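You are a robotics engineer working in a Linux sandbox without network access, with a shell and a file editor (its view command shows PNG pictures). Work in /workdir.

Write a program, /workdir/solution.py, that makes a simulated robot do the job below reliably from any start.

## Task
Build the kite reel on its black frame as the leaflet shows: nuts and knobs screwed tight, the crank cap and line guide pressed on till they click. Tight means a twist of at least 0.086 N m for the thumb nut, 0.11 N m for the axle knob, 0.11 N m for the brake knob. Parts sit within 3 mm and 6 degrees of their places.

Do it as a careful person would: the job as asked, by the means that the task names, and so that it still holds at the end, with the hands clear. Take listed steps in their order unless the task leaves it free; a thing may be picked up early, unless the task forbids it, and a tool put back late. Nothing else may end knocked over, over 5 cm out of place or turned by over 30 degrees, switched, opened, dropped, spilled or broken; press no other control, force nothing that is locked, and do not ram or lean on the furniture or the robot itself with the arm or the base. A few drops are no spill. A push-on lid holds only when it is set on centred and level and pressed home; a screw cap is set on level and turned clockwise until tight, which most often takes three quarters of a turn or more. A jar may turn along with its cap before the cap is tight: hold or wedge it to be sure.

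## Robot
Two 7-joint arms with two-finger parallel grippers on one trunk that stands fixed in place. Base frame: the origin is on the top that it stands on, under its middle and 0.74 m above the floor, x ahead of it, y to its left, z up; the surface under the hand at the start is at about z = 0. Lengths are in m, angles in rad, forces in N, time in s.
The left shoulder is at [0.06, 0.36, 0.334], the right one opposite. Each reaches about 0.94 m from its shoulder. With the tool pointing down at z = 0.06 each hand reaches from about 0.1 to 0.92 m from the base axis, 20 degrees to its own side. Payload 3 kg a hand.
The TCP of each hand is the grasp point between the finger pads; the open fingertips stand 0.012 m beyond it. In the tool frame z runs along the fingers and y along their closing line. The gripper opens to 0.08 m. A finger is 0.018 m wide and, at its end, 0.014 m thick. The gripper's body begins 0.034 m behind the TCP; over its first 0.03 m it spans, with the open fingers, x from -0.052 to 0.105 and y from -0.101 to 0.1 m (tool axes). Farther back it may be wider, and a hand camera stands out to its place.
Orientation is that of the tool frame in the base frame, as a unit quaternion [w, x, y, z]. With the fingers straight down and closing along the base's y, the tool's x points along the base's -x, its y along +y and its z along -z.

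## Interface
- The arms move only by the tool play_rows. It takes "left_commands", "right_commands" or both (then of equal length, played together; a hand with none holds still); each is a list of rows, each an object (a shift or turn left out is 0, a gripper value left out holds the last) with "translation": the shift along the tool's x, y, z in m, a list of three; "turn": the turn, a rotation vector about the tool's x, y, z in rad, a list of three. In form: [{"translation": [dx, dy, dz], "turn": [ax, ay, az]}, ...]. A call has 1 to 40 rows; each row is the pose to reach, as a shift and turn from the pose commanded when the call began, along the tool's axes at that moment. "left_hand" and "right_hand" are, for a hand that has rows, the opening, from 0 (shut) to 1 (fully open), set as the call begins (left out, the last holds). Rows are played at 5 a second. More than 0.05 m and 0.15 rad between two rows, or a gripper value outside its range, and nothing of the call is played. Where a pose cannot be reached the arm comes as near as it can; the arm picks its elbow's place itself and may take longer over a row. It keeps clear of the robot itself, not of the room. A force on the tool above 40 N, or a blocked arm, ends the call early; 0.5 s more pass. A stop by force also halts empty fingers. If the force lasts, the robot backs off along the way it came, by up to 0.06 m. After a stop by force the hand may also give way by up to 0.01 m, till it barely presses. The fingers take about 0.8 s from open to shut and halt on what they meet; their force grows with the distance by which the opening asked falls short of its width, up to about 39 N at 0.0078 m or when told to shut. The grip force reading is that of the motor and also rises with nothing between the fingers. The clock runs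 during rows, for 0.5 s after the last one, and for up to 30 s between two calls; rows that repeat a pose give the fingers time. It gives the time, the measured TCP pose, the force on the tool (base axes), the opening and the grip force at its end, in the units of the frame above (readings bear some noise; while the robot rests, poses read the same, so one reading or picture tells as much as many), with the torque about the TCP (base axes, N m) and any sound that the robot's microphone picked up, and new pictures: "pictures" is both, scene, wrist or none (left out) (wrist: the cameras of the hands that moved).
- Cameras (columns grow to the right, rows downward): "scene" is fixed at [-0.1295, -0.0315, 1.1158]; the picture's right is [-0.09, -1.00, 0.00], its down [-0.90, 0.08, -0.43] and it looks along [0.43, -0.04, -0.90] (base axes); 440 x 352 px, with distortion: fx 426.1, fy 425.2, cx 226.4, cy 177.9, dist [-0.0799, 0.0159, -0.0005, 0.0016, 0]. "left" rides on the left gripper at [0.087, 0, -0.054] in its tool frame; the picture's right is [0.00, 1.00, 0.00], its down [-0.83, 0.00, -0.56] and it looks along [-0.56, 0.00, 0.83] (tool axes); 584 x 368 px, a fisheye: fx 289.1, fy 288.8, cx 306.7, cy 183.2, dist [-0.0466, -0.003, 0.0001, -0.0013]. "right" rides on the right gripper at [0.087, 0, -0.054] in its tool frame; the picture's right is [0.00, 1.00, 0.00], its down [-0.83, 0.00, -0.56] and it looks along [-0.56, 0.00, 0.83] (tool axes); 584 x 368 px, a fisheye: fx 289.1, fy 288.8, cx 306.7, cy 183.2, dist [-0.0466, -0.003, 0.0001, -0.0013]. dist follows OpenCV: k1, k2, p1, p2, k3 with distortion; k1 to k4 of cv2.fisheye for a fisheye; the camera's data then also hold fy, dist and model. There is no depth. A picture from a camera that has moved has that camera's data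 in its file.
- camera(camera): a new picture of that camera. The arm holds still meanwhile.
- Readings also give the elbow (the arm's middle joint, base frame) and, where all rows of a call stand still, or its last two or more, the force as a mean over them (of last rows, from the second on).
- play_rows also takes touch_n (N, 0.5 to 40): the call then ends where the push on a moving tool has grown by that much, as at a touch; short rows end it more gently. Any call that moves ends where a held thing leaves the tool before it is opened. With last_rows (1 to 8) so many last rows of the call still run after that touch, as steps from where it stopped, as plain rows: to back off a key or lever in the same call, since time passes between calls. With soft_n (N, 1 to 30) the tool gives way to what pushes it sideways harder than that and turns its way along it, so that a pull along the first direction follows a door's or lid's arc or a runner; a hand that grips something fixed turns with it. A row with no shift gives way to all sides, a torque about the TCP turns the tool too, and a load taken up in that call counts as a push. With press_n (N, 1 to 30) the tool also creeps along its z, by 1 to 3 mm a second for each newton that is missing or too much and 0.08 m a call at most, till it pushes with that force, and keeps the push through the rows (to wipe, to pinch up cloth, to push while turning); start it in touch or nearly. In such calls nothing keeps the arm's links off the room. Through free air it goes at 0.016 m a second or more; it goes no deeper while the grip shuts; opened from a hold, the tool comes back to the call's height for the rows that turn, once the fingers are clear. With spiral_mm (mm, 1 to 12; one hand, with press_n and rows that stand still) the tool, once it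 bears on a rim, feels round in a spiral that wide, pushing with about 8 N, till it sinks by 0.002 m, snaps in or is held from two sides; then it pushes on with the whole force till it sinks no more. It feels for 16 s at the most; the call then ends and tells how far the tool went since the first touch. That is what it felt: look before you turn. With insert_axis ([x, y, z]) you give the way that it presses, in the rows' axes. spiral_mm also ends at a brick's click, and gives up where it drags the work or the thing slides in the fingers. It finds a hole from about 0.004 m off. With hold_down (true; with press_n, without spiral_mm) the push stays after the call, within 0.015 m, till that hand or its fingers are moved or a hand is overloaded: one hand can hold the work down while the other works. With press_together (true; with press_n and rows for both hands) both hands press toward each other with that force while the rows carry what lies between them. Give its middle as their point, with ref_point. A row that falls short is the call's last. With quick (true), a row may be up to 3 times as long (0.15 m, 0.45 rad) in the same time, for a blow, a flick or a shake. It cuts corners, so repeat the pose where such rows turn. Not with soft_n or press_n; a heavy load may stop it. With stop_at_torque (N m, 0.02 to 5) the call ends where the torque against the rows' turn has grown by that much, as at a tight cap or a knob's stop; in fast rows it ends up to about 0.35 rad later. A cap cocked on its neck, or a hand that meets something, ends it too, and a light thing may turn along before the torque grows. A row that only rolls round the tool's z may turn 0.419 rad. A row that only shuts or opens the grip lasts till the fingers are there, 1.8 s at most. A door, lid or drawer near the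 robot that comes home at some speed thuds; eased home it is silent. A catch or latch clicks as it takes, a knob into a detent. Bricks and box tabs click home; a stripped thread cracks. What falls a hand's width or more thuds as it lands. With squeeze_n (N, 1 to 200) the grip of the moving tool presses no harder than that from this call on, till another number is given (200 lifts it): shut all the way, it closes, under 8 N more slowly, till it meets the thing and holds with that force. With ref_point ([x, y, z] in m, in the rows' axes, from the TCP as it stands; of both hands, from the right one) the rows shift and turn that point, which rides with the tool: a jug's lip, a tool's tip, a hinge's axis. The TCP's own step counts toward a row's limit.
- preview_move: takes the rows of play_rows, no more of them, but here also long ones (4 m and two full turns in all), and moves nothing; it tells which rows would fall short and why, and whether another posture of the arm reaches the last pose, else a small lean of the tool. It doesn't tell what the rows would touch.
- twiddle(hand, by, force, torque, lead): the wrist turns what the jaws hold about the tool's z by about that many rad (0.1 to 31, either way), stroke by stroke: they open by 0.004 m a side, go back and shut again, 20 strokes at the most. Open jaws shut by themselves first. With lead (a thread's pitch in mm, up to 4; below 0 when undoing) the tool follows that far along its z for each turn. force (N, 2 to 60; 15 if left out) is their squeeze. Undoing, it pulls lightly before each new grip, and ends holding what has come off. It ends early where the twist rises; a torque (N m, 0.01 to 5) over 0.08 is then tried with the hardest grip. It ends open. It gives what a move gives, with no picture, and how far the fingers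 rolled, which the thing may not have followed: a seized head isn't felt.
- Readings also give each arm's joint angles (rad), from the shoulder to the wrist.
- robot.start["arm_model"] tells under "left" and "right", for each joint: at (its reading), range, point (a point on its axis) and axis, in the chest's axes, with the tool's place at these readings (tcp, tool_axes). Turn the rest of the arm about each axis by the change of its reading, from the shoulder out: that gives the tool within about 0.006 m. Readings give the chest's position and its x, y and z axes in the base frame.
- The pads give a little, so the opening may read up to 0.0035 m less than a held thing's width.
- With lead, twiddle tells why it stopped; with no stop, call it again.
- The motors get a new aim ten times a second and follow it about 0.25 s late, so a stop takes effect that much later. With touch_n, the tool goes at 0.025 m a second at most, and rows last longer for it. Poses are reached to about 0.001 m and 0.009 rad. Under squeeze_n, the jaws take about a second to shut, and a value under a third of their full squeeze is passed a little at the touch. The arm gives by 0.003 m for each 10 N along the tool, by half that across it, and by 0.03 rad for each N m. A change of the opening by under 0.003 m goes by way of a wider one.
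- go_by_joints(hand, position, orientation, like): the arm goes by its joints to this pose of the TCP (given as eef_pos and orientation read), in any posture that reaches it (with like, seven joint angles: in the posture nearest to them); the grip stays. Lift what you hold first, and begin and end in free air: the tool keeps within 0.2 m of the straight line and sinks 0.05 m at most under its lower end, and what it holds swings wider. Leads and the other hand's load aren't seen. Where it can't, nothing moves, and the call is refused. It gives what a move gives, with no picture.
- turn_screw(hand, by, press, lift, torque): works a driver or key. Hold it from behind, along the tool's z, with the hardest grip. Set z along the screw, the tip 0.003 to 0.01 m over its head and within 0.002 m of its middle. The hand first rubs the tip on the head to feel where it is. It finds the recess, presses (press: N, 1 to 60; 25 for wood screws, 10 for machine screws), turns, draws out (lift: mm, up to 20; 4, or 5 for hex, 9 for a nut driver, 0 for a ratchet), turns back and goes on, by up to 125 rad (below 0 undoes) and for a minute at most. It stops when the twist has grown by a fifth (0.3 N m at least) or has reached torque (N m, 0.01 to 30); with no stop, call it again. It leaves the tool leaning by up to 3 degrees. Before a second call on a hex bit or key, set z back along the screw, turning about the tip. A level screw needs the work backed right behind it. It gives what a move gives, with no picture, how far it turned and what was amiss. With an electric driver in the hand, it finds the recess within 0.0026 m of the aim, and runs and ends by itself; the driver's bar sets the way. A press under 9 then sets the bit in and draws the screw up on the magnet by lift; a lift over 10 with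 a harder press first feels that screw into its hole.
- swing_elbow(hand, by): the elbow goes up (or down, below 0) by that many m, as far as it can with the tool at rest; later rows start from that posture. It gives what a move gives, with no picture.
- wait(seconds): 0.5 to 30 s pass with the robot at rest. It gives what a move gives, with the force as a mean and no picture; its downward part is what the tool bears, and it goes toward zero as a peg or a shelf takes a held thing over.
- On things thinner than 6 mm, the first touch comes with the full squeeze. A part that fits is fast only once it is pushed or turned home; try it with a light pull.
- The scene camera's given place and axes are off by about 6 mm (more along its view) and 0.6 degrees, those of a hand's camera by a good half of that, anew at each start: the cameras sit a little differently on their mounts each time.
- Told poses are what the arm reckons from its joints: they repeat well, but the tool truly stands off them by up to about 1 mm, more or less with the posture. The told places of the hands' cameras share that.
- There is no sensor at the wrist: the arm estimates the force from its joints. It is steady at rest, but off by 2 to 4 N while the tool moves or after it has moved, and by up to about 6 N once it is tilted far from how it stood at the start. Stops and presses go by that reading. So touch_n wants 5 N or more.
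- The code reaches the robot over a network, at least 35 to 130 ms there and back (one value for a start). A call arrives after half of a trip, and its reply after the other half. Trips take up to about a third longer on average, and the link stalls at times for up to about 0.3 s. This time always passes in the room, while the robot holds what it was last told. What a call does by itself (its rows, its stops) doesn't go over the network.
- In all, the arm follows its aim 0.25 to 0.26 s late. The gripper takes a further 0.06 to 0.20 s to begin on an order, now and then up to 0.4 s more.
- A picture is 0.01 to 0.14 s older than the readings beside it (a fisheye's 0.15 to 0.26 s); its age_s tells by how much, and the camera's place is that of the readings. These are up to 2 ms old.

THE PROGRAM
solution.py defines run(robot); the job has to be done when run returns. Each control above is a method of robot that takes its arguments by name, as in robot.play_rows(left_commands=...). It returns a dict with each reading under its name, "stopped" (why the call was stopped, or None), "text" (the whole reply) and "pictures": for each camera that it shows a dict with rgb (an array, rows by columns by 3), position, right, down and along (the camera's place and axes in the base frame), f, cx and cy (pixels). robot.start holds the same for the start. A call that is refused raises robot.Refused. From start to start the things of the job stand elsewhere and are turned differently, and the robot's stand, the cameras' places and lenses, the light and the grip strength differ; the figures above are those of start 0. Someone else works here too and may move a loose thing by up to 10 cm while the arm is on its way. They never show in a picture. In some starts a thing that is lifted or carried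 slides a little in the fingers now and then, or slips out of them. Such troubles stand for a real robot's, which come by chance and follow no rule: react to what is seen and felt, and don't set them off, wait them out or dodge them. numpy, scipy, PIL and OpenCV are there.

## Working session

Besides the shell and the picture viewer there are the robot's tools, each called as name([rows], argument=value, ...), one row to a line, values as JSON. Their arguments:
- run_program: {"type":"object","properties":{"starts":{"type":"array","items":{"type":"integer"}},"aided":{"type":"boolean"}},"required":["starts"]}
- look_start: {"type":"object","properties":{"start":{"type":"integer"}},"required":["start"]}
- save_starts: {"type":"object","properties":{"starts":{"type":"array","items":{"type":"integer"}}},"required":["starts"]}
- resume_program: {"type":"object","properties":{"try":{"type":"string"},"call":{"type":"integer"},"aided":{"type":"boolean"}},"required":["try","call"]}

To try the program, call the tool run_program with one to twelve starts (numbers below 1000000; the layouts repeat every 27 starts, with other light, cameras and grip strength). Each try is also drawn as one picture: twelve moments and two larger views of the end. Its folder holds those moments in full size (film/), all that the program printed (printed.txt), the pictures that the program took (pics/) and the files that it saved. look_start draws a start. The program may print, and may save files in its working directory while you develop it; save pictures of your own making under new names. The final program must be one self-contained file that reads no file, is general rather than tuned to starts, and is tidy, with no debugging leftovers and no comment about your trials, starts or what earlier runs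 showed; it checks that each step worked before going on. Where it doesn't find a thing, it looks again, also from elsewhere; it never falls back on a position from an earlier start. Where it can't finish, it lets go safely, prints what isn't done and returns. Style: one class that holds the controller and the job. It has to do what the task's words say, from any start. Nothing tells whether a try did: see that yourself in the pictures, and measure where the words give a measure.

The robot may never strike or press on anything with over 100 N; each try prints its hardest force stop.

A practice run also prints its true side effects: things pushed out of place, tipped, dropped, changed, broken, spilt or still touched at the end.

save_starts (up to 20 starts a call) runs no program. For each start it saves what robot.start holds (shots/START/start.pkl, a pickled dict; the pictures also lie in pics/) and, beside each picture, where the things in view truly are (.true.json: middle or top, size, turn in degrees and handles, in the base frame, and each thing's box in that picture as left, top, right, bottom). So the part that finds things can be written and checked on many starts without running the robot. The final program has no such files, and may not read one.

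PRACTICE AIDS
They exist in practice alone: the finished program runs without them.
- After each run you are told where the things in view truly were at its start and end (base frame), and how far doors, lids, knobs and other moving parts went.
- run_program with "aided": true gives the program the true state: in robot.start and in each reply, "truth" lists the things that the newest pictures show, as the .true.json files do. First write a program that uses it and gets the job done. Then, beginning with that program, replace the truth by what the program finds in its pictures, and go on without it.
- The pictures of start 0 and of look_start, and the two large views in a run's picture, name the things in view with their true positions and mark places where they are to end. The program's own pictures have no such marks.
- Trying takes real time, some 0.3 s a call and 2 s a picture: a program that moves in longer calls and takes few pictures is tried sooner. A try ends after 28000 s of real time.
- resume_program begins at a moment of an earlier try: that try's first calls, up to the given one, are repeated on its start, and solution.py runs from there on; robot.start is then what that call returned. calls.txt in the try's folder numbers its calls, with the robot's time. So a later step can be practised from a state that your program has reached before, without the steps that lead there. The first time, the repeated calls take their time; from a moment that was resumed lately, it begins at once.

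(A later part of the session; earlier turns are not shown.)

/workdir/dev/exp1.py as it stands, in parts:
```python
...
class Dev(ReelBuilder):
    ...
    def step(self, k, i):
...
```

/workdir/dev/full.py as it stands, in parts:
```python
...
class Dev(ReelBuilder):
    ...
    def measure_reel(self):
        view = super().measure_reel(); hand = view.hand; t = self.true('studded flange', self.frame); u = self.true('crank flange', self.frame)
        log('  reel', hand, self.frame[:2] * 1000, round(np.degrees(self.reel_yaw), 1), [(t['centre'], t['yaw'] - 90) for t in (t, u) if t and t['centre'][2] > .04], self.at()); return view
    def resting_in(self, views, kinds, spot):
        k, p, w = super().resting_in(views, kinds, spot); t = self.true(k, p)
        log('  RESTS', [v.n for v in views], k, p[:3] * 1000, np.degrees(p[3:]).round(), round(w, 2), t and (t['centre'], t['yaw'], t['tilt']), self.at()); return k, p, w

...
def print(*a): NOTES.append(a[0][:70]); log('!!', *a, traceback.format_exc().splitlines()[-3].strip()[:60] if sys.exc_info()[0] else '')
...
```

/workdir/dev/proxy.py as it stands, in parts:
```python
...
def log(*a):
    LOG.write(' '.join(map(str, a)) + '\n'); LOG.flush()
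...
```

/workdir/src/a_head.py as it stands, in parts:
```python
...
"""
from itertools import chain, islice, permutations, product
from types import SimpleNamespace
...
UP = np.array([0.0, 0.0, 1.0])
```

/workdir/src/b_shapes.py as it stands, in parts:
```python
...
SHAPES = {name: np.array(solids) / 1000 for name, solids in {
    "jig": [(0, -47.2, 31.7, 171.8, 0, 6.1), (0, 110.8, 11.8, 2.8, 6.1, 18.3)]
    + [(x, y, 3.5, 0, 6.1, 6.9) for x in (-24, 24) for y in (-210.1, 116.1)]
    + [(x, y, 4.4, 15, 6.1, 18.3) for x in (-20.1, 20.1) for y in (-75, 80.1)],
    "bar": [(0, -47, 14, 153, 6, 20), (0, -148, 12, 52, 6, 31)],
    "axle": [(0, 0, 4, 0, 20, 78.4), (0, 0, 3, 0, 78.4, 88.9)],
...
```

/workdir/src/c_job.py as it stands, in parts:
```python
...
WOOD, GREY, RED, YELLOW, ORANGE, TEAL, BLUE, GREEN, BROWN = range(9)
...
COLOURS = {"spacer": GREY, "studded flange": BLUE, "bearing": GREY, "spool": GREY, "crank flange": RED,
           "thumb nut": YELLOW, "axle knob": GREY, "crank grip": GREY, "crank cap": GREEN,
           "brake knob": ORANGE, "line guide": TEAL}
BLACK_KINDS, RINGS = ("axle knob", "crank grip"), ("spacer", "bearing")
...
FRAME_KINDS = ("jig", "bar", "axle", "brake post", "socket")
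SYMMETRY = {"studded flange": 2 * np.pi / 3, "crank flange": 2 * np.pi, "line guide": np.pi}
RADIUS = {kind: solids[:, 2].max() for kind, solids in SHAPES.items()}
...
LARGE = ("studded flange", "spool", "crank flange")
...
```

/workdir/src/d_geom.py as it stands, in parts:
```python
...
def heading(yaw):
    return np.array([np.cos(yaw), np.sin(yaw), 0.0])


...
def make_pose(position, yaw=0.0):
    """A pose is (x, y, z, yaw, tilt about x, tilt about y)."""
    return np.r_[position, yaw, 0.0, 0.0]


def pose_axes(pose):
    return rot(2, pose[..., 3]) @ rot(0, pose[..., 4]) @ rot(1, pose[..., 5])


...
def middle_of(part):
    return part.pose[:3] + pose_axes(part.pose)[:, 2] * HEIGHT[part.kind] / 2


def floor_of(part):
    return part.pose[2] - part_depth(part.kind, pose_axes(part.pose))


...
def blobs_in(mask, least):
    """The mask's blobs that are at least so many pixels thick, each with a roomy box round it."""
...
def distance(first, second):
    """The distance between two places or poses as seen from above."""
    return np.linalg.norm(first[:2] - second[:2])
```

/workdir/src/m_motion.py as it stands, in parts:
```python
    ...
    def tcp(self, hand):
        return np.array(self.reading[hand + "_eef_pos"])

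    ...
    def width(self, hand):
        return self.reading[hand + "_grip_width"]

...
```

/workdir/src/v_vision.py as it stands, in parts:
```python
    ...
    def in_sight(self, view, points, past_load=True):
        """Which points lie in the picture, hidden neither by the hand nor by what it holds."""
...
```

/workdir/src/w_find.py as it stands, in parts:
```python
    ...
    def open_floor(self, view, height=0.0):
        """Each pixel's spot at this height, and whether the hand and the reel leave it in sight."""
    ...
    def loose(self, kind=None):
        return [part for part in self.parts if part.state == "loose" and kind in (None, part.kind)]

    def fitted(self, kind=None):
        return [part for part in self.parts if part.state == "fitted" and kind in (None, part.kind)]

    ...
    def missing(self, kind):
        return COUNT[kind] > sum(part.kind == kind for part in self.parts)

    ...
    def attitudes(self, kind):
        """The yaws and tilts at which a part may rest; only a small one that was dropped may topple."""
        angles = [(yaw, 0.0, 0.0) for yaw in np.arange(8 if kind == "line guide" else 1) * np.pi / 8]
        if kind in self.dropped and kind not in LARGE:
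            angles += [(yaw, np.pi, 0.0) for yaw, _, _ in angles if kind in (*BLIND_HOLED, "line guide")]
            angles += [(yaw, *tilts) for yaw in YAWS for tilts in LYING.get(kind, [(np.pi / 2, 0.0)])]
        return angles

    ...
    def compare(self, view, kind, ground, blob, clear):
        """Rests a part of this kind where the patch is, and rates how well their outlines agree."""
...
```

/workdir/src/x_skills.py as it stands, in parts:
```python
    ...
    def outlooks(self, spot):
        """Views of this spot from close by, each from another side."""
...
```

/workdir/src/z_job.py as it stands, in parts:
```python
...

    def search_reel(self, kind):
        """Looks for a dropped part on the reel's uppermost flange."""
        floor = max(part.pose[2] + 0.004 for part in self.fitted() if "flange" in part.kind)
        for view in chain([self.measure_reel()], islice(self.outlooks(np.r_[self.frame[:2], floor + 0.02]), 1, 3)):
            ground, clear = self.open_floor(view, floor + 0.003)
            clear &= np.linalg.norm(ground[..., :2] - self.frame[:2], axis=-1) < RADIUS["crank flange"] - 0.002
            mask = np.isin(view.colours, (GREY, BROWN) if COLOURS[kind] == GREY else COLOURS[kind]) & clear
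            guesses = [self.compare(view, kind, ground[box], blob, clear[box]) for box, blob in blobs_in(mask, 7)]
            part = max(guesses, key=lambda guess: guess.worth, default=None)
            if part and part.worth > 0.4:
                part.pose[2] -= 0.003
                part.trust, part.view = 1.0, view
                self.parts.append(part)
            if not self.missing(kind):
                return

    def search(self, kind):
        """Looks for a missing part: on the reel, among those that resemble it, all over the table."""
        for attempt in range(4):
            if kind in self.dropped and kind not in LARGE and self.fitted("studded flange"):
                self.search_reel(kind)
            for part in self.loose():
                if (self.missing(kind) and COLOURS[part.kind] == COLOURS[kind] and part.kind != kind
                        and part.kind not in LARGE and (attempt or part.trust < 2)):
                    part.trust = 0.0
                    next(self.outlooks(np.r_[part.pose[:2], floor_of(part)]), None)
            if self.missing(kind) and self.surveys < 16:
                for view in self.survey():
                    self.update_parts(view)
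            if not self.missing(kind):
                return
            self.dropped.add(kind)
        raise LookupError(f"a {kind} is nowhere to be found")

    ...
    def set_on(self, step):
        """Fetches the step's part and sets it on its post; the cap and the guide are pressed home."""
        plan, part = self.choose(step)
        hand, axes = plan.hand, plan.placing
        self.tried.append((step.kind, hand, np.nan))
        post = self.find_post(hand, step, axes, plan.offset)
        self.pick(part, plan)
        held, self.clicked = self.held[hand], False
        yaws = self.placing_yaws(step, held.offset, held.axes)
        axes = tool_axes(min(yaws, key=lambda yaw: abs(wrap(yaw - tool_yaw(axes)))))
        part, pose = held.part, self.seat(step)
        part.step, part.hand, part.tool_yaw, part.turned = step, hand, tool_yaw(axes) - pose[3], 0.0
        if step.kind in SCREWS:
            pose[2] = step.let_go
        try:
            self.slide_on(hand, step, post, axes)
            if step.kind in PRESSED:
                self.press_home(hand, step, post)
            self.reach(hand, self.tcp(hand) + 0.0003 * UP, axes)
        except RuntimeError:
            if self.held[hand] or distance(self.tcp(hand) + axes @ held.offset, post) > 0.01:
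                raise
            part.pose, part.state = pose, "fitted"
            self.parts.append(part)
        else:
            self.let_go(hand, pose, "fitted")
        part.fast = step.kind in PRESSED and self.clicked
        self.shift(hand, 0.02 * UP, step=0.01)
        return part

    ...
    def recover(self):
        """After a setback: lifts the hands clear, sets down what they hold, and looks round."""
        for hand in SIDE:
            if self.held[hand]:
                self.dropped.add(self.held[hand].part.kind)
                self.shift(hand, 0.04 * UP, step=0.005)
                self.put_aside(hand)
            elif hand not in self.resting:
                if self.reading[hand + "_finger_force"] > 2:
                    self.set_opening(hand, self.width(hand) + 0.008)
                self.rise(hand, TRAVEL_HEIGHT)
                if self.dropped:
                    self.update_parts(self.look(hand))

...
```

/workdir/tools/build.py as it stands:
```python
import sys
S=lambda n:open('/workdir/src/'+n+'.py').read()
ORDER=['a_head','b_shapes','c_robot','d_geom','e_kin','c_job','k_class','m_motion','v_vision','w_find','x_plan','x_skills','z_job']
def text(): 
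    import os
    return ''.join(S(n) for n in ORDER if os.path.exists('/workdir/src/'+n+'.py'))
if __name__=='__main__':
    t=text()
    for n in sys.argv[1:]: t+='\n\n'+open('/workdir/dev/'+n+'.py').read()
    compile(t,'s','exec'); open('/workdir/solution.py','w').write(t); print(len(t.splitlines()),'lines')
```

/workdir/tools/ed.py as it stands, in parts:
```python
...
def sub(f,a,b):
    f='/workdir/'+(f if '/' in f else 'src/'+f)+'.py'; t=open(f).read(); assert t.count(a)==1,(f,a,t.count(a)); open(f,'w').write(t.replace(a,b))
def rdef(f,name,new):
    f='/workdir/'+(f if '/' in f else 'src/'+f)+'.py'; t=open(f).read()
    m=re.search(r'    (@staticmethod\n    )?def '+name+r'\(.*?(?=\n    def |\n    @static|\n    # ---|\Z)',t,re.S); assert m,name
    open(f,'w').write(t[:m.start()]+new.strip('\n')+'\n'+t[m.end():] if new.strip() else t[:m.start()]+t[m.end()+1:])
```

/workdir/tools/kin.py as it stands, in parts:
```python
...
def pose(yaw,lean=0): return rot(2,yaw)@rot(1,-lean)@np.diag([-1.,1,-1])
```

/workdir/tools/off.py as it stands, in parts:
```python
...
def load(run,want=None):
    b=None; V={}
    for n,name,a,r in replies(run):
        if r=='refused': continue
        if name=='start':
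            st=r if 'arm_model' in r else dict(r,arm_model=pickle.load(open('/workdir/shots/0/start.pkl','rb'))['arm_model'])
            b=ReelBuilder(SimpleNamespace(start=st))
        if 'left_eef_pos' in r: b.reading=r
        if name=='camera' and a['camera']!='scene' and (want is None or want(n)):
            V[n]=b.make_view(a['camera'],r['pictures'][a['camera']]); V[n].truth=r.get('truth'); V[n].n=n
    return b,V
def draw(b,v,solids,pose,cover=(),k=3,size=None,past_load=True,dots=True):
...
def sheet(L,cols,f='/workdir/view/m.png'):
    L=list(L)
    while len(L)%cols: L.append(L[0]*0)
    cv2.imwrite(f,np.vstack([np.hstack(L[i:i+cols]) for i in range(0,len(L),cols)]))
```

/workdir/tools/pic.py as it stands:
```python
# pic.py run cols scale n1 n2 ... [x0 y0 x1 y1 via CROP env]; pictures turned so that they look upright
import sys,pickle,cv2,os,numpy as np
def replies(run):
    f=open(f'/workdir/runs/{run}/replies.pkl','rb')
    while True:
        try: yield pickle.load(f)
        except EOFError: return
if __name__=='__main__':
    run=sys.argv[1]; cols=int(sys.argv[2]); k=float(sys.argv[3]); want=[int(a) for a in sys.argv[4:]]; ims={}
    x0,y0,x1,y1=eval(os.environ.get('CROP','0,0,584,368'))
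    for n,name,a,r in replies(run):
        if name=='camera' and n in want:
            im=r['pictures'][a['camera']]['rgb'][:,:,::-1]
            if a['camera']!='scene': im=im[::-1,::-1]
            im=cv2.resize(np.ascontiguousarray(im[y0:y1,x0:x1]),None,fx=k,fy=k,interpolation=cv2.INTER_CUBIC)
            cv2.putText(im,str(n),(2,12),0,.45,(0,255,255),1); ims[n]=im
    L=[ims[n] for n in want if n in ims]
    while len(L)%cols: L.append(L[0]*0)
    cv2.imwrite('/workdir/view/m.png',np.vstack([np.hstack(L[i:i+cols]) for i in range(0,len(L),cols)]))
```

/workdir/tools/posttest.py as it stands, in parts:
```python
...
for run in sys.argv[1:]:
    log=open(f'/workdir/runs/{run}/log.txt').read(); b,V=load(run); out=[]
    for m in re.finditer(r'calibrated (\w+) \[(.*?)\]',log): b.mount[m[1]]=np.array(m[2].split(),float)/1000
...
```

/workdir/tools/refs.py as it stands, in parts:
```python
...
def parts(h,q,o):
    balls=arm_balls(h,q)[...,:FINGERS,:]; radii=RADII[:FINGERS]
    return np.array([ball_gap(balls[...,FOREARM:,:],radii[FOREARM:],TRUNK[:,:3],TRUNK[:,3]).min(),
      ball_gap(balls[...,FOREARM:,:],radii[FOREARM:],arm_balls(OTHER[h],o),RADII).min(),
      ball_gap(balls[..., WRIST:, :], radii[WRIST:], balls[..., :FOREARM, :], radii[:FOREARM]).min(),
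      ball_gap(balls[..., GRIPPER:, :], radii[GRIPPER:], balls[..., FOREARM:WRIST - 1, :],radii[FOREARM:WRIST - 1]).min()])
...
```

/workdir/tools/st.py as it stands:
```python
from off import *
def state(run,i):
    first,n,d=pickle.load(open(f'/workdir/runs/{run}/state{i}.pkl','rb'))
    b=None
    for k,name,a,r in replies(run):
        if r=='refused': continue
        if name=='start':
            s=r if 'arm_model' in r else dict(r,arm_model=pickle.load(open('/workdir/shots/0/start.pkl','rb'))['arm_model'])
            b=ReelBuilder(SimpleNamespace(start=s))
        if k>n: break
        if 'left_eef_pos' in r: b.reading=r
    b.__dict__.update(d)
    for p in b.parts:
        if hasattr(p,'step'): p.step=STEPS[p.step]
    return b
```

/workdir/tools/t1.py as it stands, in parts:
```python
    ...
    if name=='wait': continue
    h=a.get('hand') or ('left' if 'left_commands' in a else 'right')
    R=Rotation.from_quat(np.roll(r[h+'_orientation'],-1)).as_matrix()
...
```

View /workdir/runs/032_start59/film.png

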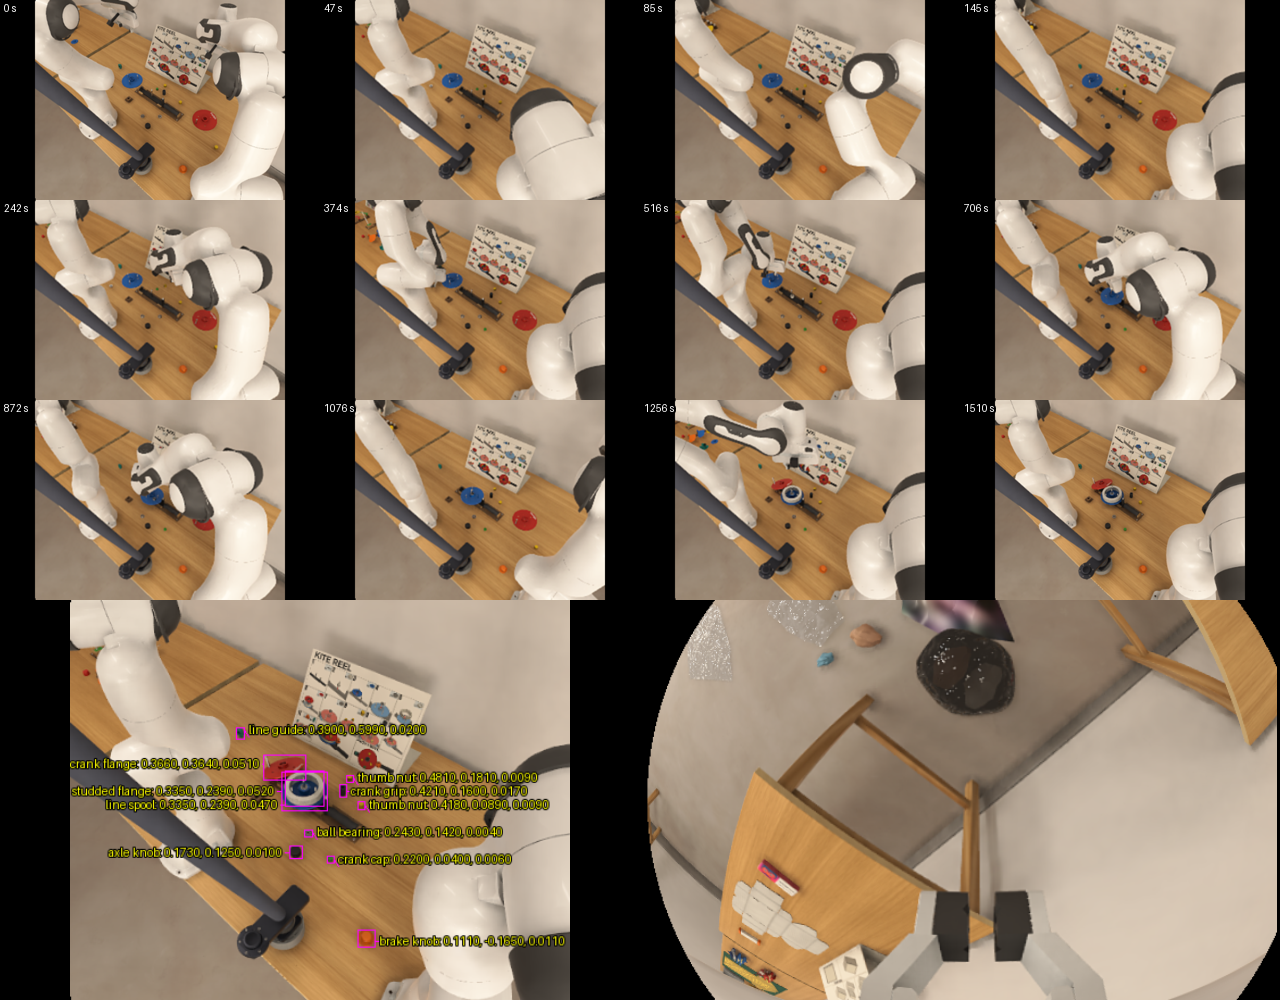

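```bash
cd /workdir/tools; cat off.py | head -40; cat > drops.py <<'E'
from off import *
import glob, os, re
tot=0
for d in sorted(glob.glob('/workdir/runs/0[23]*_start*')):
    run=os.path.basename(d)
    if not os.path.exists(d+'/replies.pkl') or int(run[:3])<28: continue
    L=open(d+'/log.txt').read().splitlines()
    picks=sum(l.startswith('  held') for l in L)
    tot+=picks
    prev={}; hist=[]
    for n,name,a,r in replies(run):
        if r=='refused' or name in('camera','wait','start'): continue
        h=a.get('hand') or ('left' if 'left_commands' in a else 'right')
        w=r[h+'_grip_width']
        if h in prev and prev[h][0]>0.008 and w<prev[h][0]-0.004 and prev[h][2]>5 and h+'_hand' not in a:
            print(run,n,name,h,'from',(np.array(prev[h][1])*1000).round(),'to',(np.array(r[h+'_eef_pos'])*1000).round(),'w',prev[h][0],w,'dt',round(r['time']-prev[h][3],1),'since grip',round(r['time']-t0,1),r['stopped'] and r['stopped'][:60])
        if a.get(h+'_hand')==0.0: t0=r['time']
        prev[h]=(w,r[h+'_eef_pos'],r[h+'_finger_force'],r['time'])
print(tot)
E
OMP_NUM_THREADS=1 timeout 550 python3 drops.py
```

```text
# offline: rebuild views from a run's replies with the current sources
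import sys,pickle,cv2,numpy as np
sys.path.insert(0,'/workdir/tools')
import build
from pic import replies
np.set_printoptions(precision=2,suppress=True,linewidth=170)
exec(compile(build.text(),'sol','exec'))
def load(run,want=None):
    b=None; V={}
    for n,name,a,r in replies(run):
        if r=='refused': continue
        if name=='start':
            st=r if 'arm_model' in r else dict(r,arm_model=pickle.load(open('/workdir/shots/0/start.pkl','rb'))['arm_model'])
            b=ReelBuilder(SimpleNamespace(start=st))
        if 'left_eef_pos' in r: b.reading=r
        if name=='camera' and a['camera']!='scene' and (want is None or want(n)):
            V[n]=b.make_view(a['camera'],r['pictures'][a['camera']]); V[n].truth=r.get('truth'); V[n].n=n
    return b,V
def draw(b,v,solids,pose,cover=(),k=3,size=None,past_load=True,dots=True):
    P,T=b.outline(v,solids,pose,cover,past_load); uv=b.project(v,pose[:3]+P@pose_axes(pose).T)
    im=cv2.resize(np.clip(v.image,0,255).astype(np.uint8)[:,:,::-1],None,fx=k,fy=k,interpolation=cv2.INTER_CUBIC)
    q=((uv+.5)*k-.5).round().astype(int)
    if dots:
        for x,y in q: im[y:y+1+(k>3),x:x+1+(k>3)]=(0,255,0)
    if size:
        c=(q.min(0)+q.max(0))/2 if len(q) else np.array([292,184])*k
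        im=cv2.getRectSubPix(im,size,tuple(map(float,np.round(c))))
    return im[::-1,::-1].copy()
def sheet(L,cols,f='/workdir/view/m.png'):
    L=list(L)
    while len(L)%cols: L.append(L[0]*0)
    cv2.imwrite(f,np.vstack([np.hstack(L[i:i+cols]) for i in range(0,len(L),cols)]))
028_start0 368 go_by_joints left from [459.   1. 170.] to [334. -61. 170.] w 0.0209 0.0 dt 1.3 since grip 6.0 None
030_start14 932 play_rows left from [ 400. -260.   50.] to [ 401. -258.  161.] w 0.0193 0.0 dt 1.9 since grip 4.7 stopped in row 6 (left hand): the held thing left the tool; 
031_start128 311 play_rows left from [ 420. -217.   15.] to [ 420. -217.   35.] w 0.0203 0.0 dt 2.9 since grip 2.9 None
031_start128 585 go_by_joints right from [ 99.  17. 171.] to [181.  41. 170.] w 0.02 0.0 dt 3.6 since grip 7.0 stopped (right hand): the held thing left the tool; the comm
032_start67 530 play_rows right from [389.  46.  45.] to [388.  46. 170.] w 0.0337 0.0 dt 1.9 since grip 4.5 None
032_start67 856 play_rows right from [ 430. -487.   37.] to [ 430. -486.  165.] w 0.0334 0.0 dt 2.2 since grip 4.9 stopped in row 7 (right hand): the held thing left the tool;
032_start67 2141 play_rows left from [ 180. -161.   50.] to [ 180. -160.  170.] w 0.0192 0.0 dt 2.0 since grip 4.5 None
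032_start67 2663 play_rows left from [ 180. -161.   35.] to [ 179. -160.  170.] w 0.0152 0.0 dt 2.0 since grip 4.7 None
303
```

```bash
cd /workdir; cat src/d_geom.py src/v_vision.py
```

```text
def rot(axis, angle):
    """Rotation matrices about the x (0), y (1) or z (2) axis."""
    angle = np.asarray(angle, float)
    i, j = (axis + 1) % 3, (axis + 2) % 3
    matrix = np.zeros(angle.shape + (3, 3))
    matrix[..., axis, axis] = 1
    matrix[..., i, i] = matrix[..., j, j] = np.cos(angle)
    matrix[..., j, i], matrix[..., i, j] = np.sin(angle), -np.sin(angle)
    return matrix


def wrap(angle, period=2 * np.pi):
    return (angle + period / 2) % period - period / 2


def heading(yaw):
    return np.array([np.cos(yaw), np.sin(yaw), 0.0])


def tool_axes(yaw, lean=0.0):
    """The tool pointing down with its camera looking along yaw; lean swings the tips that way."""
    return rot(2, yaw) @ rot(1, -lean) @ np.diag([-1.0, 1.0, -1.0])


def tool_yaw(axes):
    return np.arctan2(-axes[0, 1], axes[1, 1])


def make_pose(position, yaw=0.0):
    """A pose is (x, y, z, yaw, tilt about x, tilt about y)."""
    return np.r_[position, yaw, 0.0, 0.0]


def pose_axes(pose):
    return rot(2, pose[..., 3]) @ rot(0, pose[..., 4]) @ rot(1, pose[..., 5])


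def toppled(pose):
    return bool(pose_axes(pose)[2, 2] < 0.7)


def part_depth(kind, axes):
    """How far below the middle of its foot a part with these axes reaches."""
    _, _, a, b, bottom, top = grown(SHAPES[kind], 0.0).T
    side = np.where(b > 0, a * abs(axes[2, 0]) + b * abs(axes[2, 1]), a * np.hypot(*axes[2, :2]))
    return max(0.0, (side - np.minimum(bottom * axes[2, 2], top * axes[2, 2])).max())


def resting_pose(kind, middle, angles):
    """The pose of a part that rests at these angles with its middle over this spot."""
    axes = pose_axes(np.r_[middle, angles])
    return np.r_[middle[:2] - axes[:2, 2] * HEIGHT[kind] / 2, middle[2] + part_depth(kind, axes), angles]


def middle_of(part):
    return part.pose[:3] + pose_axes(part.pose)[:, 2] * HEIGHT[part.kind] / 2


def floor_of(part):
    return part.pose[2] - part_depth(part.kind, pose_axes(part.pose))


def fallen(part):
    """Whether a loose part does not stand upright on the table."""
    return toppled(part.pose) or floor_of(part) > 0.01


def pose_grid(pose, shift, step, turn=0.0, turn_step=1.0):
    """Poses on a grid round this one, which is the middle entry."""
    shifts = np.arange(-round(shift / step), round(shift / step) + 1) * step
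    turns = np.arange(-round(turn / turn_step), round(turn / turn_step) + 1) * turn_step
    grid = np.meshgrid(shifts, shifts, 0.0, turns, 0.0, 0.0, indexing="ij")
    return pose + np.stack(grid, -1).reshape(-1, 6)


def grown(solids, margin):
    solids = solids[solids[:, 2] > 0]
    return solids + margin * np.c_[np.zeros((len(solids), 2)), np.ones(len(solids)),
                                   solids[:, 3] > 0, -np.ones(len(solids)), np.ones(len(solids))]


def moved(solids, x=0.0, y=0.0, z=0.0):
    return solids + [x, y, 0, 0, z, z]


def hand_solids(opening):
    """The gripper as boxes in the tool's frame: fingertips, finger roots, body, fitting, camera."""
    gap = opening / 2
    fingers = [(0, side * (gap + middle), width, thickness, back, front) for side in (-1, 1)
               for middle, width, thickness, back, front in
               ((0.007, 0.009, 0.007, -0.012, 0.012), (0.014, 0.0105, 0.012, -0.034, -0.012))]
    return np.array(fingers + [(0, 0, 0.024, 0.1, -0.1, -0.034), (0, 0, 0.033, 0.103, -0.1, -0.05),
                               (-0.04, 0, 0.012, 0.018, -0.085, -0.046),
                               (0.087, 0, 0.018, 0.014, -0.075, -0.036)])


def hand_depth(axes):
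    """How far below the TCP the gripper's lowest corner lies."""
    x, _, a, _, _, front = hand_solids(0.0).T
    return (a * abs(axes[2, 0]) - x * axes[2, 0] - front * axes[2, 2]).max()


def edges_of(solids, eye):
    """Points and tangents along the rings, and along the solids' outlines as seen from the eye."""
    points, tangents = [], []

    def line(start, end):
        start, end = np.array(start), np.array(end)
        count = int(np.clip(np.linalg.norm(end - start) / 0.00151, 2, 30))
        points.append(start + (np.arange(count)[:, None] + 0.5) / count * (end - start))
        tangents.append(np.tile((end - start) / np.linalg.norm(end - start), (count, 1)))

    def arc(x, y, z, radius, first, last):
        count = 2 + int(np.clip(radius / 0.0012, 2, 20) * (last - first))
        angles = first + (np.arange(count) + 0.5) / count * (last - first)
        points.append(np.c_[x + radius * np.cos(angles), y + radius * np.sin(angles), 0 * angles + z])
        tangents.append(np.c_[-np.sin(angles), np.cos(angles), 0 * angles])

    for x, y, a, b, bottom, top in solids:
        ends = (bottom, eye[2] < bottom), (top, eye[2] > top)
        if b:
            corners = [(x - a, y - b), (x + a, y - b), (x + a, y + b), (x - a, y + b)]
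            facing = [eye[0] < x - a, eye[1] < y - b, eye[0] > x + a, eye[1] > y + b]
            for k, corner in enumerate(corners):
                for z in (z for z, in_view in ends if in_view != facing[k]):
                    line((*corners[k - 1], z), (*corner, z))
                if a > 0 and facing[k] != facing[(k + 1) % 4]:
                    line((*corner, bottom), (*corner, top))
        elif a < 0:
            arc(x, y, top, -a, 0.0, 2 * np.pi)
        else:
            towards = np.arctan2(eye[1] - y, eye[0] - x)
            half = np.arccos(min(1.0, a / (np.hypot(eye[0] - x, eye[1] - y) + 1e-9)))
            near, far = (towards - half, towards + half), (towards + half, towards - half + 2 * np.pi)
            for z, in_view in ends:
                arc(x, y, z, a, *(far if in_view else near))
            for angle in (towards - half, towards + half):
                flank = x + a * np.cos(angle), y + a * np.sin(angle)
                line((*flank, bottom), (*flank, top))
    return np.vstack(points), np.vstack(tangents)


def hidden(points, eye, solids):
    """Which points have one of the solids between them and the eye."""
    x, y, a, b, bottom, top = grown(solids, -0.0002).T
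    start = points[..., None, :] - np.c_[x, y, (bottom + top) / 2]
    way = (eye - points)[..., None, :] + 1e-12
    half = np.c_[a, np.where(b > 0, b, a), (top - bottom) / 2]
    first, second = (-half - start) / way, (half - start) / way
    enter, leave = np.minimum(first, second).max(-1), np.maximum(first, second).min(-1)
    length = (way[..., :2] ** 2).sum(-1)
    nearest = -(start[..., :2] * way[..., :2]).sum(-1) / length
    miss = ((start[..., :2] + nearest[..., None] * way[..., :2]) ** 2).sum(-1)
    chord = np.sqrt(np.maximum(a * a - miss, 0) / length)
    enter = np.where(b > 0, enter, np.maximum(enter, nearest - chord))
    leave = np.where(b > 0, leave, np.minimum(leave, nearest + chord))
    return (np.maximum(enter, 0) < np.minimum(leave, 1)).any(-1)



def name_colours(image):
    """Each pixel's colour, as an index into PALETTE, and its lightness beside the table's wood."""
    logs = np.log(image + 6)
    tones = np.dstack([logs[..., 0] - logs[..., 1], logs[..., 2] - logs[..., 1], logs[..., 1]])
    woody = (np.abs(tones - WOOD_TONE) < [0.2, 0.25, 1.0]).all(-1)
    tones -= np.median(tones[woody], axis=0) if woody.sum() > 500 else WOOD_TONE
    colours = (tones[..., :2] @ PALETTE.T - (PALETTE ** 2).sum(1) / 2).argmax(-1)
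    colours[(colours == WOOD) & (tones[..., 1] > 0.08) & (tones[..., 2] < -0.4)] = BROWN
    return colours, tones[..., 2]


def blobs_in(mask, least):
    """The mask's blobs that are at least so many pixels thick, each with a roomy box round it."""
    solid = ndimage.binary_opening(ndimage.binary_fill_holes(mask), np.ones((least, least)))
    labels = ndimage.label(solid)[0]
    for label, box in enumerate(ndimage.find_objects(labels), 1):
        pads = [6 + (span.stop - span.start) // 3 for span in box]
        box = tuple(slice(max(0, span.start - pad), span.stop + pad) for span, pad in zip(box, pads))
        yield box, labels[box] == label


def thing(kind, pose, state, **more):
    return SimpleNamespace(kind=kind, pose=pose, state=state, **more)


def distance(first, second):
    """The distance between two places or poses as seen from above."""
    return np.linalg.norm(first[:2] - second[:2])
    # ---------------------------------------------------------------- cameras

    def make_view(self, hand, picture):
        """Bundles a hand camera's picture with its lens, its told place and the tool's pose."""
        axes = np.array([picture["right"], picture["down"], picture["along"]], float).T
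        axes = Rotation.from_matrix(axes).as_matrix()
        image = cv2.GaussianBlur(picture["rgb"].astype(np.float32), (0, 0), 0.6)
        colours, lightness = name_colours(image)
        return SimpleNamespace(
            hand=hand, axes=axes, place=np.array(picture["position"], float),
            focus=np.array([picture["f"], picture["fy"]]),
            middle=np.array([picture["cx"], picture["cy"]]), dist=np.array(picture["dist"]),
            image=image, colours=colours, lightness=lightness, tcp=self.tcp(hand),
            tool=axes @ CAMERA_AXES.T, opening=self.width(hand), held=self.held[hand],
            time=self.reading["time"])

    def look(self, hand):
        self.call("wait", seconds=0.5)
        return self.make_view(hand, self.robot.camera(camera=hand)["pictures"][hand])

    def eye(self, view):
        """The camera's true place and axes: the told ones, corrected by the calibration."""
        mount = self.mount[view.hand]
        return (view.place + view.axes @ mount[:3],
                view.axes @ Rotation.from_rotvec(mount[3:]).as_matrix())

    def project(self, view, points):
        place, axes = self.eye(view)
        local = (points - place) @ axes
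        across = np.hypot(local[..., 0], local[..., 1]) + 1e-12
        angle = np.arctan2(across, local[..., 2])
        bent = angle * np.polyval(np.r_[view.dist[::-1], 1.0], np.minimum(angle, 1.4) ** 2)
        return local[..., :2] * (bent / across)[..., None] * view.focus + view.middle

    def on_plane(self, view, pixels, height):
        """Where the rays of these pixels meet the level plane at that height."""
        flat = (np.asarray(pixels, float) - view.middle) / view.focus
        bent = np.linalg.norm(flat, axis=-1) + 1e-12
        angle = bent
        for _ in range(8):
            angle = bent / np.polyval(np.r_[view.dist[::-1], 1.0], angle ** 2)
        place, axes = self.eye(view)
        rays = np.concatenate([flat * (np.sin(angle) / bent)[..., None],
                               np.cos(angle)[..., None]], -1) @ axes.T
        return place + rays * ((height - place[2]) / np.minimum(rays[..., 2], -1e-3))[..., None]

    def in_sight(self, view, points, past_load=True):
        """Which points lie in the picture, hidden neither by the hand nor by what it holds."""
        pixels = self.project(view, points)
        rows, columns = view.image.shape[:2]
        seen = ((pixels > 3) & (pixels < [columns - 4, rows - 4])).all(-1)
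        seen &= np.linalg.norm((pixels - view.middle) / view.focus, axis=-1) < LENS_CIRCLE
        place = self.eye(view)[0]
        gripper = hand_solids(view.opening)[:-1] + [0, 0, 0.001, 0.001, 0, 0.001]
        seen &= ~hidden((points - view.tcp) @ view.tool, (place - view.tcp) @ view.tool, gripper)
        if view.held and past_load:
            origin, axes = view.tcp + view.tool @ view.held.offset, view.tool @ view.held.axes
            seen &= ~hidden((points - origin) @ axes, (place - origin) @ axes,
                            grown(SHAPES[view.held.part.kind], 0.002))
        return seen

    # ---------------------------------------------------------------- fitting shapes to edges

    def outline(self, view, solids, pose, cover=(), past_load=True):
        """The points and tangents of the solids' edges that this view can see."""
        axes = pose_axes(pose)
        place = (self.eye(view)[0] - pose[:3]) @ axes
        points, tangents = edges_of(solids, place)
        seen = ~hidden(points, place, np.vstack([solids, *cover]))
        seen &= self.in_sight(view, pose[:3] + points @ axes.T, past_load)
        return points[seen], tangents[seen]

    def profiles(self, view, points, tangents, poses, steps):
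        """Edge strength across each outline point, at these steps in pixels, for each pose."""
        axes = np.swapaxes(pose_axes(poses), -1, -2)
        world = poses[..., None, :3] + points @ axes
        pixels = self.project(view, world)
        along = self.project(view, world + 1e-4 * tangents @ axes) - pixels
        normals = along[..., ::-1] * [1, -1] / (np.linalg.norm(along, axis=-1)[..., None] + 1e-12)
        spots = (pixels[..., None, :] + normals[..., None, :] * steps[:, None]).astype(np.float32)
        spots = spots.reshape((len(poses), -1, 2) if poses.ndim > 1 else (-1, len(steps), 2))
        colours = cv2.remap(view.image, spots, None, cv2.INTER_CUBIC, None, cv2.BORDER_REPLICATE)
        colours = colours.reshape(pixels.shape[:-1] + (len(steps), 3))
        change = (colours[..., 2:, :] - colours[..., :-2, :]) / (steps[2] - steps[0])
        grey = change.mean(-1)
        strength = np.sqrt(grey ** 2 + 2 * ((change - grey[..., None]) ** 2).sum(-1))
        return pixels, normals, strength / (colours.mean((-1, -2))[..., None] + 40)

    def best_pose(self, view, solids, poses, cover=(), past_load=True):
        """Of several poses, the one whose outline lies best on the picture's edges."""
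        middle = poses[len(poses) // 2]
        points, tangents = self.outline(view, solids, middle, cover, past_load)
        if len(points) < 8:
            return middle, 0.0
        thin = slice(None, None, 1 + len(points) // 250)
        strength = self.profiles(view, points[thin], tangents[thin], poses,
                                 np.array([-1.0, 0.0, 1.0]))[2][..., 0]
        scores = (strength / (strength + 0.06)).mean(-1)
        return poses[scores.argmax()], scores.max()

    def match(self, view, solids, pose, reach, cover=(), past_load=True):
        """Pairs each outline point with the strongest edge within reach pixels of it."""
        points, tangents = self.outline(view, solids, pose, cover, past_load)
        if len(points) < 4:
            return None
        steps = np.arange(-reach - 1, reach + 1.01, 0.5)
        pixels, normals, strength = self.profiles(view, points, tangents, pose, steps)
        before, here, after = strength[:, :-2], strength[:, 1:-1], strength[:, 2:]
        steps = steps[2:-2]
        peaks = here * (here >= before) * (here > after)
        rows = np.arange(len(points))
        best = rows, (peaks * np.exp(-0.5 * (steps / reach) ** 2)).argmax(1)
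        curve = np.minimum(before[best] - 2 * here[best] + after[best], -1e-9)
        shift = steps[best[1]] + 0.25 * np.clip((before[best] - after[best]) / curve, -1, 1)
        return SimpleNamespace(view=view, points=points, normals=normals,
                               pixels=pixels + normals * shift[:, None],
                               weights=peaks[best] ** 2 / (peaks[best] ** 2 + 0.04 ** 2))

    def solve(self, matches, pose, prior, spread, scale):
        """Robust least squares for a pose; also gives the share of the outline that lies on an edge."""
        pose, spread, free = pose.copy(), np.asarray(spread, float), np.flatnonzero(spread)
        strengths = np.concatenate([m.weights for m in matches])

        def misses(guess):
            axes = pose_axes(guess)
            return np.concatenate([((self.project(m.view, guess[:3] + m.points @ axes.T) - m.pixels)
                                    * m.normals).sum(1) for m in matches])

        miss = misses(pose)
        slopes = np.array([(misses(pose + 1e-5 * np.eye(6)[k]) - miss) / 1e-5 for k in free]).T
        for softness in (3.0, 1.5, 1.0, 1.0):
            weights = strengths / (1 + (miss / (scale * softness)) ** 2) ** 2
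            stiffness = slopes.T @ (slopes * weights[:, None]) + np.diag(spread[free] ** -2.0)
            pull = slopes.T @ (weights * miss) + (pose - prior)[free] / spread[free] ** 2
            pose[free] -= np.linalg.solve(stiffness, pull)
            miss = misses(pose)
        return pose, float(np.mean(strengths * (np.abs(miss) < 0.9)))

    def fit(self, views, solids, pose, spread, cover=(), reach=3.0, past_load=True):
        """Refines the pose of the solids on the edges in these views; also gives the fit's worth."""
        prior, worth = pose.copy(), 0.0
        for reach, scale in ((reach, reach / 2), (2.0, 0.9), (1.5, 0.6)):
            matches = [m for view in views
                       if (m := self.match(view, solids, pose, reach, cover, past_load))]
            if not matches:
                return prior, 0.0
            pose, worth = self.solve(matches, pose, prior, spread, scale)
        return pose, worth
```

```bash
cd /workdir/tools; cat ed.py; cat > e1.py <<'E'
from ed import *
rdef('z_job','search_reel','''    def perched(self, view, kind, support, face):
        """The part of this kind that the view shows on a level face of the reel or the frame, if any."""
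        x, y, a, b, _, top = face
        ground, clear = self.open_floor(view, support.pose[2] + top + 0.003)
        spots = np.abs(((ground - support.pose[:3]) @ pose_axes(support.pose))[..., :2] - [x, y])
        mask = np.isin(view.colours, (GREY, BROWN) if COLOURS[kind] == GREY else COLOURS[kind])
        if support.state == "fixed":
            clear &= (spots < [a + 0.015, b + 0.015]).all(-1)
            mask &= (view.lightness > -0.4) | (COLOURS[kind] != GREY)
        else:
            clear &= np.linalg.norm(spots, axis=-1) < a - 0.002
        for box, blob in blobs_in(mask & clear, 7):
            part = self.compare(view, kind, ground[box], blob, clear[box])
            over = (middle_of(part) - support.pose[:3]) @ pose_axes(support.pose)
            if part.worth > (0.6 if b else 0.4) and (np.abs(over[:2] - [x, y]) < [a, b or a]).all():
                part.pose[2] -= 0.003
                part.trust, part.view = 1.0, view
                yield part

    def search_on(self, kind, supports, views):
        """Looks in these views for a dropped part on the level faces of these things."""
        for view in views:
            found = [part for support in supports for face in SHAPES[support.kind][:1 + (support.kind == "bar")]
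                     for part in self.perched(view, kind, support, face)]
            if found and self.missing(kind):
                self.parts.append(max(found, key=lambda part: part.worth))
            if not self.missing(kind):
                return

    def search_frame(self, kind):
        """Looks for a dropped part on the reel's uppermost flange, and then along the frame."""
        flanges = [part for part in self.fitted() if "flange" in part.kind][-1:]
        for flange in flanges:
            sides = islice(self.outlooks(flange.pose[:3] + 0.024 * UP), 1, 3)
            self.search_on(kind, flanges, chain([self.measure_reel()], sides))
        for along in (-0.12, 0.07):
            if self.missing(kind) and kind not in BLACK_KINDS:
                spot = self.frame[:3] + along * heading(self.frame[3] + np.pi / 2) + 0.06 * UP
                self.search_on(kind, self.fixtures[:2], islice(self.outlooks(spot), 2))
''')
sub('z_job','''            if kind in self.dropped and kind not in LARGE and self.fitted("studded flange"):
                self.search_reel(kind)
''','''            if kind in self.dropped and kind not in LARGE:
                self.search_frame(kind)
''')
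sub('x_skills','''distance(self.tcp(hand) + axes @ held.offset, post) > 0.01:''','''distance(self.tcp(hand) + axes @ held.offset, post) > 0.01:''') if 0 else None
sub('z_job','''            if self.held[hand] or distance(self.tcp(hand) + axes @ held.offset, post) > 0.01:
''','''            away = distance(self.tcp(hand) + axes @ held.offset, post)
            if self.held[hand] or away > max(0.01, RADIUS[step.kind] / 2):
''')
E
python3 e1.py; cat > t1.py <<'E'
from off import *
import st
b0=None
b,V=load('032_start64',lambda n:207<n<425)
i,n,d=pickle.load(open('/workdir/runs/032_start64/state0.pkl','rb')); b.__dict__.update(d)
b.parts=[p for p in b.parts if p.kind!='spacer']; b.dropped={'spacer'}
L=[]
for n,v in V.items():
    P=np.array([.269,-.047,.025])
    if not b.in_sight(v,P[None])[0]: continue
    out=[(s.kind,(p.pose[:3]*1000).round(),np.degrees(p.pose[3:]).round(),round(p.worth,2)) for s in b.fixtures[:2] for f in SHAPES[s.kind][:1+(s.kind=='bar')] for p in b.perched(v,'spacer',s,f)]
    print(n,round(np.linalg.norm(v.place-P),2),out)
    L.append(draw(b,v,SHAPES['spacer'],make_pose(np.array([.269,-.047,.02])),size=(300,300),dots=False))
sheet(L[:12],4)
E
OMP_NUM_THREADS=1 python3 t1.py
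```

```text
import re
def sub(f,a,b):
    f='/workdir/'+(f if '/' in f else 'src/'+f)+'.py'; t=open(f).read(); assert t.count(a)==1,(f,a,t.count(a)); open(f,'w').write(t.replace(a,b))
def rdef(f,name,new):
    f='/workdir/'+(f if '/' in f else 'src/'+f)+'.py'; t=open(f).read()
    m=re.search(r'    (@staticmethod\n    )?def '+name+r'\(.*?(?=\n    def |\n    @static|\n    # ---|\Z)',t,re.S); assert m,name
    open(f,'w').write(t[:m.start()]+new.strip('\n')+'\n'+t[m.end():] if new.strip() else t[:m.start()]+t[m.end()+1:])
244 0.39 []
247 0.47 []
250 0.45 []
256 0.88 []
260 0.74 []
264 0.39 []
270 0.38 []
273 0.52 [('bar', array([276., -51.,  31.]), array([-75.,  90.,   0.]), np.float64(0.78))]
284 0.15 []
314 0.72 []
317 0.38 []
320 0.38 []
323 0.42 [('jig', array([ 309., -299.,   17.]), array([75., 90.,  0.]), np.float64(0.88)), ('bar', array([277., -43.,  31.]), array([-60.,  90.,   0.]), np.float64(0.88))]
326 0.57 []
337 0.37 []
340 0.38 []
343 0.42 [('bar', array([276., -50.,  31.]), array([-120.,   90.,    0.]), np.float64(0.91))]
346 0.57 []
349 0.71 []
356 0.15 []
390 0.39 []
393 0.43 []
396 0.44 []
399 0.63 []
402 0.83 []
406 0.69 []
410 0.37 []
413 0.37 []
416 0.39 []
419 0.54 []
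```

View /workdir/view/m.png

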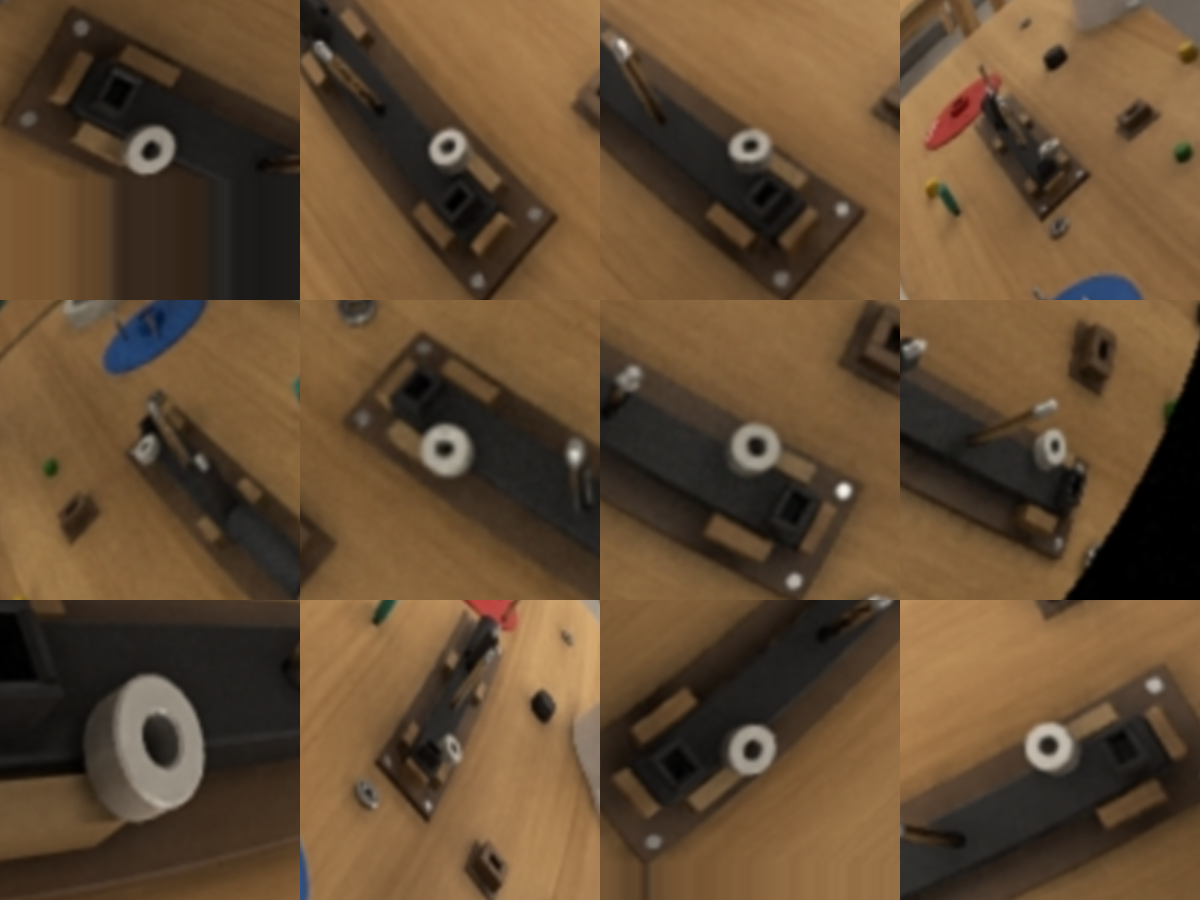

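```bash
cd /workdir/tools; cat > e1.py <<'E'
from ed import *
rdef('z_job','perched','''    def perched(self, view, kind, support, floor):
        """The parts of this kind that the view may show at this height over a flange or the jig."""
        x, y, a, b = SHAPES[support.kind][0, :4]
        ground, clear = self.open_floor(view, floor + 0.003)
        spots = np.abs(((ground - support.pose[:3]) @ pose_axes(support.pose))[..., :2] - [x, y])
        clear &= (spots < [a + 0.015, b]).all(-1) if b else np.linalg.norm(spots, axis=-1) < a - 0.002
        mask = np.isin(view.colours, (GREY, BROWN) if COLOURS[kind] == GREY else COLOURS[kind]) & clear
        if b and COLOURS[kind] == GREY:
            mask &= view.lightness > -0.4
        for box, blob in blobs_in(mask, 7):
            part = self.compare(view, kind, ground[box], blob, clear[box])
            part.pose[2], part.trust, part.view = part.pose[2] - 0.003, 1.0, view
            if part.worth > 0.4:
                yield part
''')
rdef('z_job','search_on','''    def search_reel(self, kind):
        """Looks for a dropped part on the reel's uppermost flange."""
        flange = [part for part in self.fitted() if "flange" in part.kind][-1]
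        sides = islice(self.outlooks(flange.pose[:3] + 0.024 * UP), 1, 3)
        for view in chain([self.measure_reel()], sides):
            found = list(self.perched(view, kind, flange, flange.pose[2] + 0.004))
            if found and self.missing(kind):
                self.parts.append(max(found, key=lambda part: part.worth))
            if not self.missing(kind):
                return
''')
rdef('z_job','search_frame','''    def search_frame(self, kind, along):
        """Looks for a dropped part on one end of the frame, at the height on which two views agree."""
        spot = self.frame[:3] + along * heading(self.frame[3] + np.pi / 2) + 0.06 * UP
        views = list(islice(self.outlooks(spot), 3))
        pairs = [(distance(middle_of(part), middle_of(other)), part) for floor in FRAME_FLOORS
                 for part, other in combinations(
                     [part for view in views for part in self.perched(view, kind, self.fixtures[0], floor)], 2)
                 if part.worth + other.worth > 1.2]
        miss, part = min(pairs, key=lambda pair: pair[0], default=(np.inf, None))
        if miss < 0.005 and self.missing(kind):
            self.parts.append(part)
''')
sub('z_job','''            if kind in self.dropped and kind not in LARGE:
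                self.search_frame(kind)
''','''            if kind in self.dropped and kind not in LARGE and self.fitted("studded flange"):
                self.search_reel(kind)
            for along in (-0.12, 0.07):
                if self.missing(kind) and kind in self.dropped and kind not in LARGE + BLACK_KINDS:
                    self.search_frame(kind, along)
''')
sub('a_head','chain, islice','chain, combinations, islice')
sub('c_job','SYMMETRY = ','FRAME_FLOORS = (0.006, 0.02, 0.031)\nSYMMETRY = ')
E
python3 e1.py; cat > t1.py <<'E'
from off import *
b,V=load('032_start64',lambda n:207<n<425)
i,n,d=pickle.load(open('/workdir/runs/032_start64/state0.pkl','rb')); b.__dict__.update(d)
b.parts=[p for p in b.parts if p.kind!='spacer']; b.dropped={'spacer'}
for ns in ((264,270,284),(317,320,323),(337,340,356),(247,410,413)):
    b.parts=[p for p in b.parts if p.kind!='spacer']
    b.outlooks=lambda s: iter([V[n] for n in ns])
    b.search_frame('spacer',0.07)
    for p in b.loose('spacer'):
        print(ns,middle_of(p)*1000,floor_of(p),p.worth)
        print('   ',b.resting_in([V[n] for n in ns],['spacer','bearing'],np.r_[middle_of(p)[:2],floor_of(p)]))
for n in (264,270,284,317,323,356): print(n,[(f,(middle_of(p)*1000).round(),round(p.worth,2)) for f in FRAME_FLOORS for p in b.perched(V[n],'spacer',b.fixtures[0],f)])
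E
OMP_NUM_THREADS=1 python3 t1.py
```

```text
(264, 270, 284) [267.54 -46.73  24.9 ] 0.019999999999999872 0.888
    ('spacer', array([ 0.27, -0.05,  0.02, -0.  ,  0.  ,  0.  ]), np.float64(0.8063481384401325))
(317, 320, 323) [268.46 -46.8   24.9 ] 0.020000000000000018 0.9098360655737705
    ('spacer', array([ 0.27, -0.05,  0.02, -0.  ,  0.  ,  0.  ]), np.float64(0.8864626418575258))
(337, 340, 356) [268.33 -45.88  24.9 ] 0.019999999999999896 0.8602941176470589
    ('spacer', array([ 0.27, -0.05,  0.02, -0.  ,  0.  ,  0.  ]), np.float64(0.746387050762139))
(247, 410, 413) [267.85 -46.34  24.9 ] 0.01999999999999987 0.9022556390977443
    ('spacer', array([ 0.27, -0.05,  0.02, -0.  ,  0.  ,  0.  ]), np.float64(0.9119293161515593))
264 [(0.02, array([268., -47.,  25.]), np.float64(0.89)), (0.031, array([265., -51.,  36.]), np.float64(0.94))]
270 [(0.02, array([268., -46.,  25.]), np.float64(0.91)), (0.031, array([271., -47.,  36.]), np.float64(0.87))]
284 [(0.02, array([265., -37.,  31.]), np.float64(0.84)), (0.031, array([260., -26.,  42.]), np.float64(0.71))]
317 [(0.02, array([268., -47.,  25.]), np.float64(0.91)), (0.031, array([270., -43.,  36.]), np.float64(0.9))]
323 [(0.006, array([ 314., -300.,   17.]), np.float64(0.87)), (0.02, array([ 321., -289.,   31.]), np.float64(0.85)), (0.02, array([273., -45.,  31.]), np.float64(0.87)), (0.031, array([ 326., -280.,   42.]), np.float64(0.83)), (0.031, array([280., -45.,  42.]), np.float64(0.85))]
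356 [(0.02, array([268., -45.,  25.]), np.float64(0.83)), (0.031, array([260., -26.,  42.]), np.float64(0.68))]
```

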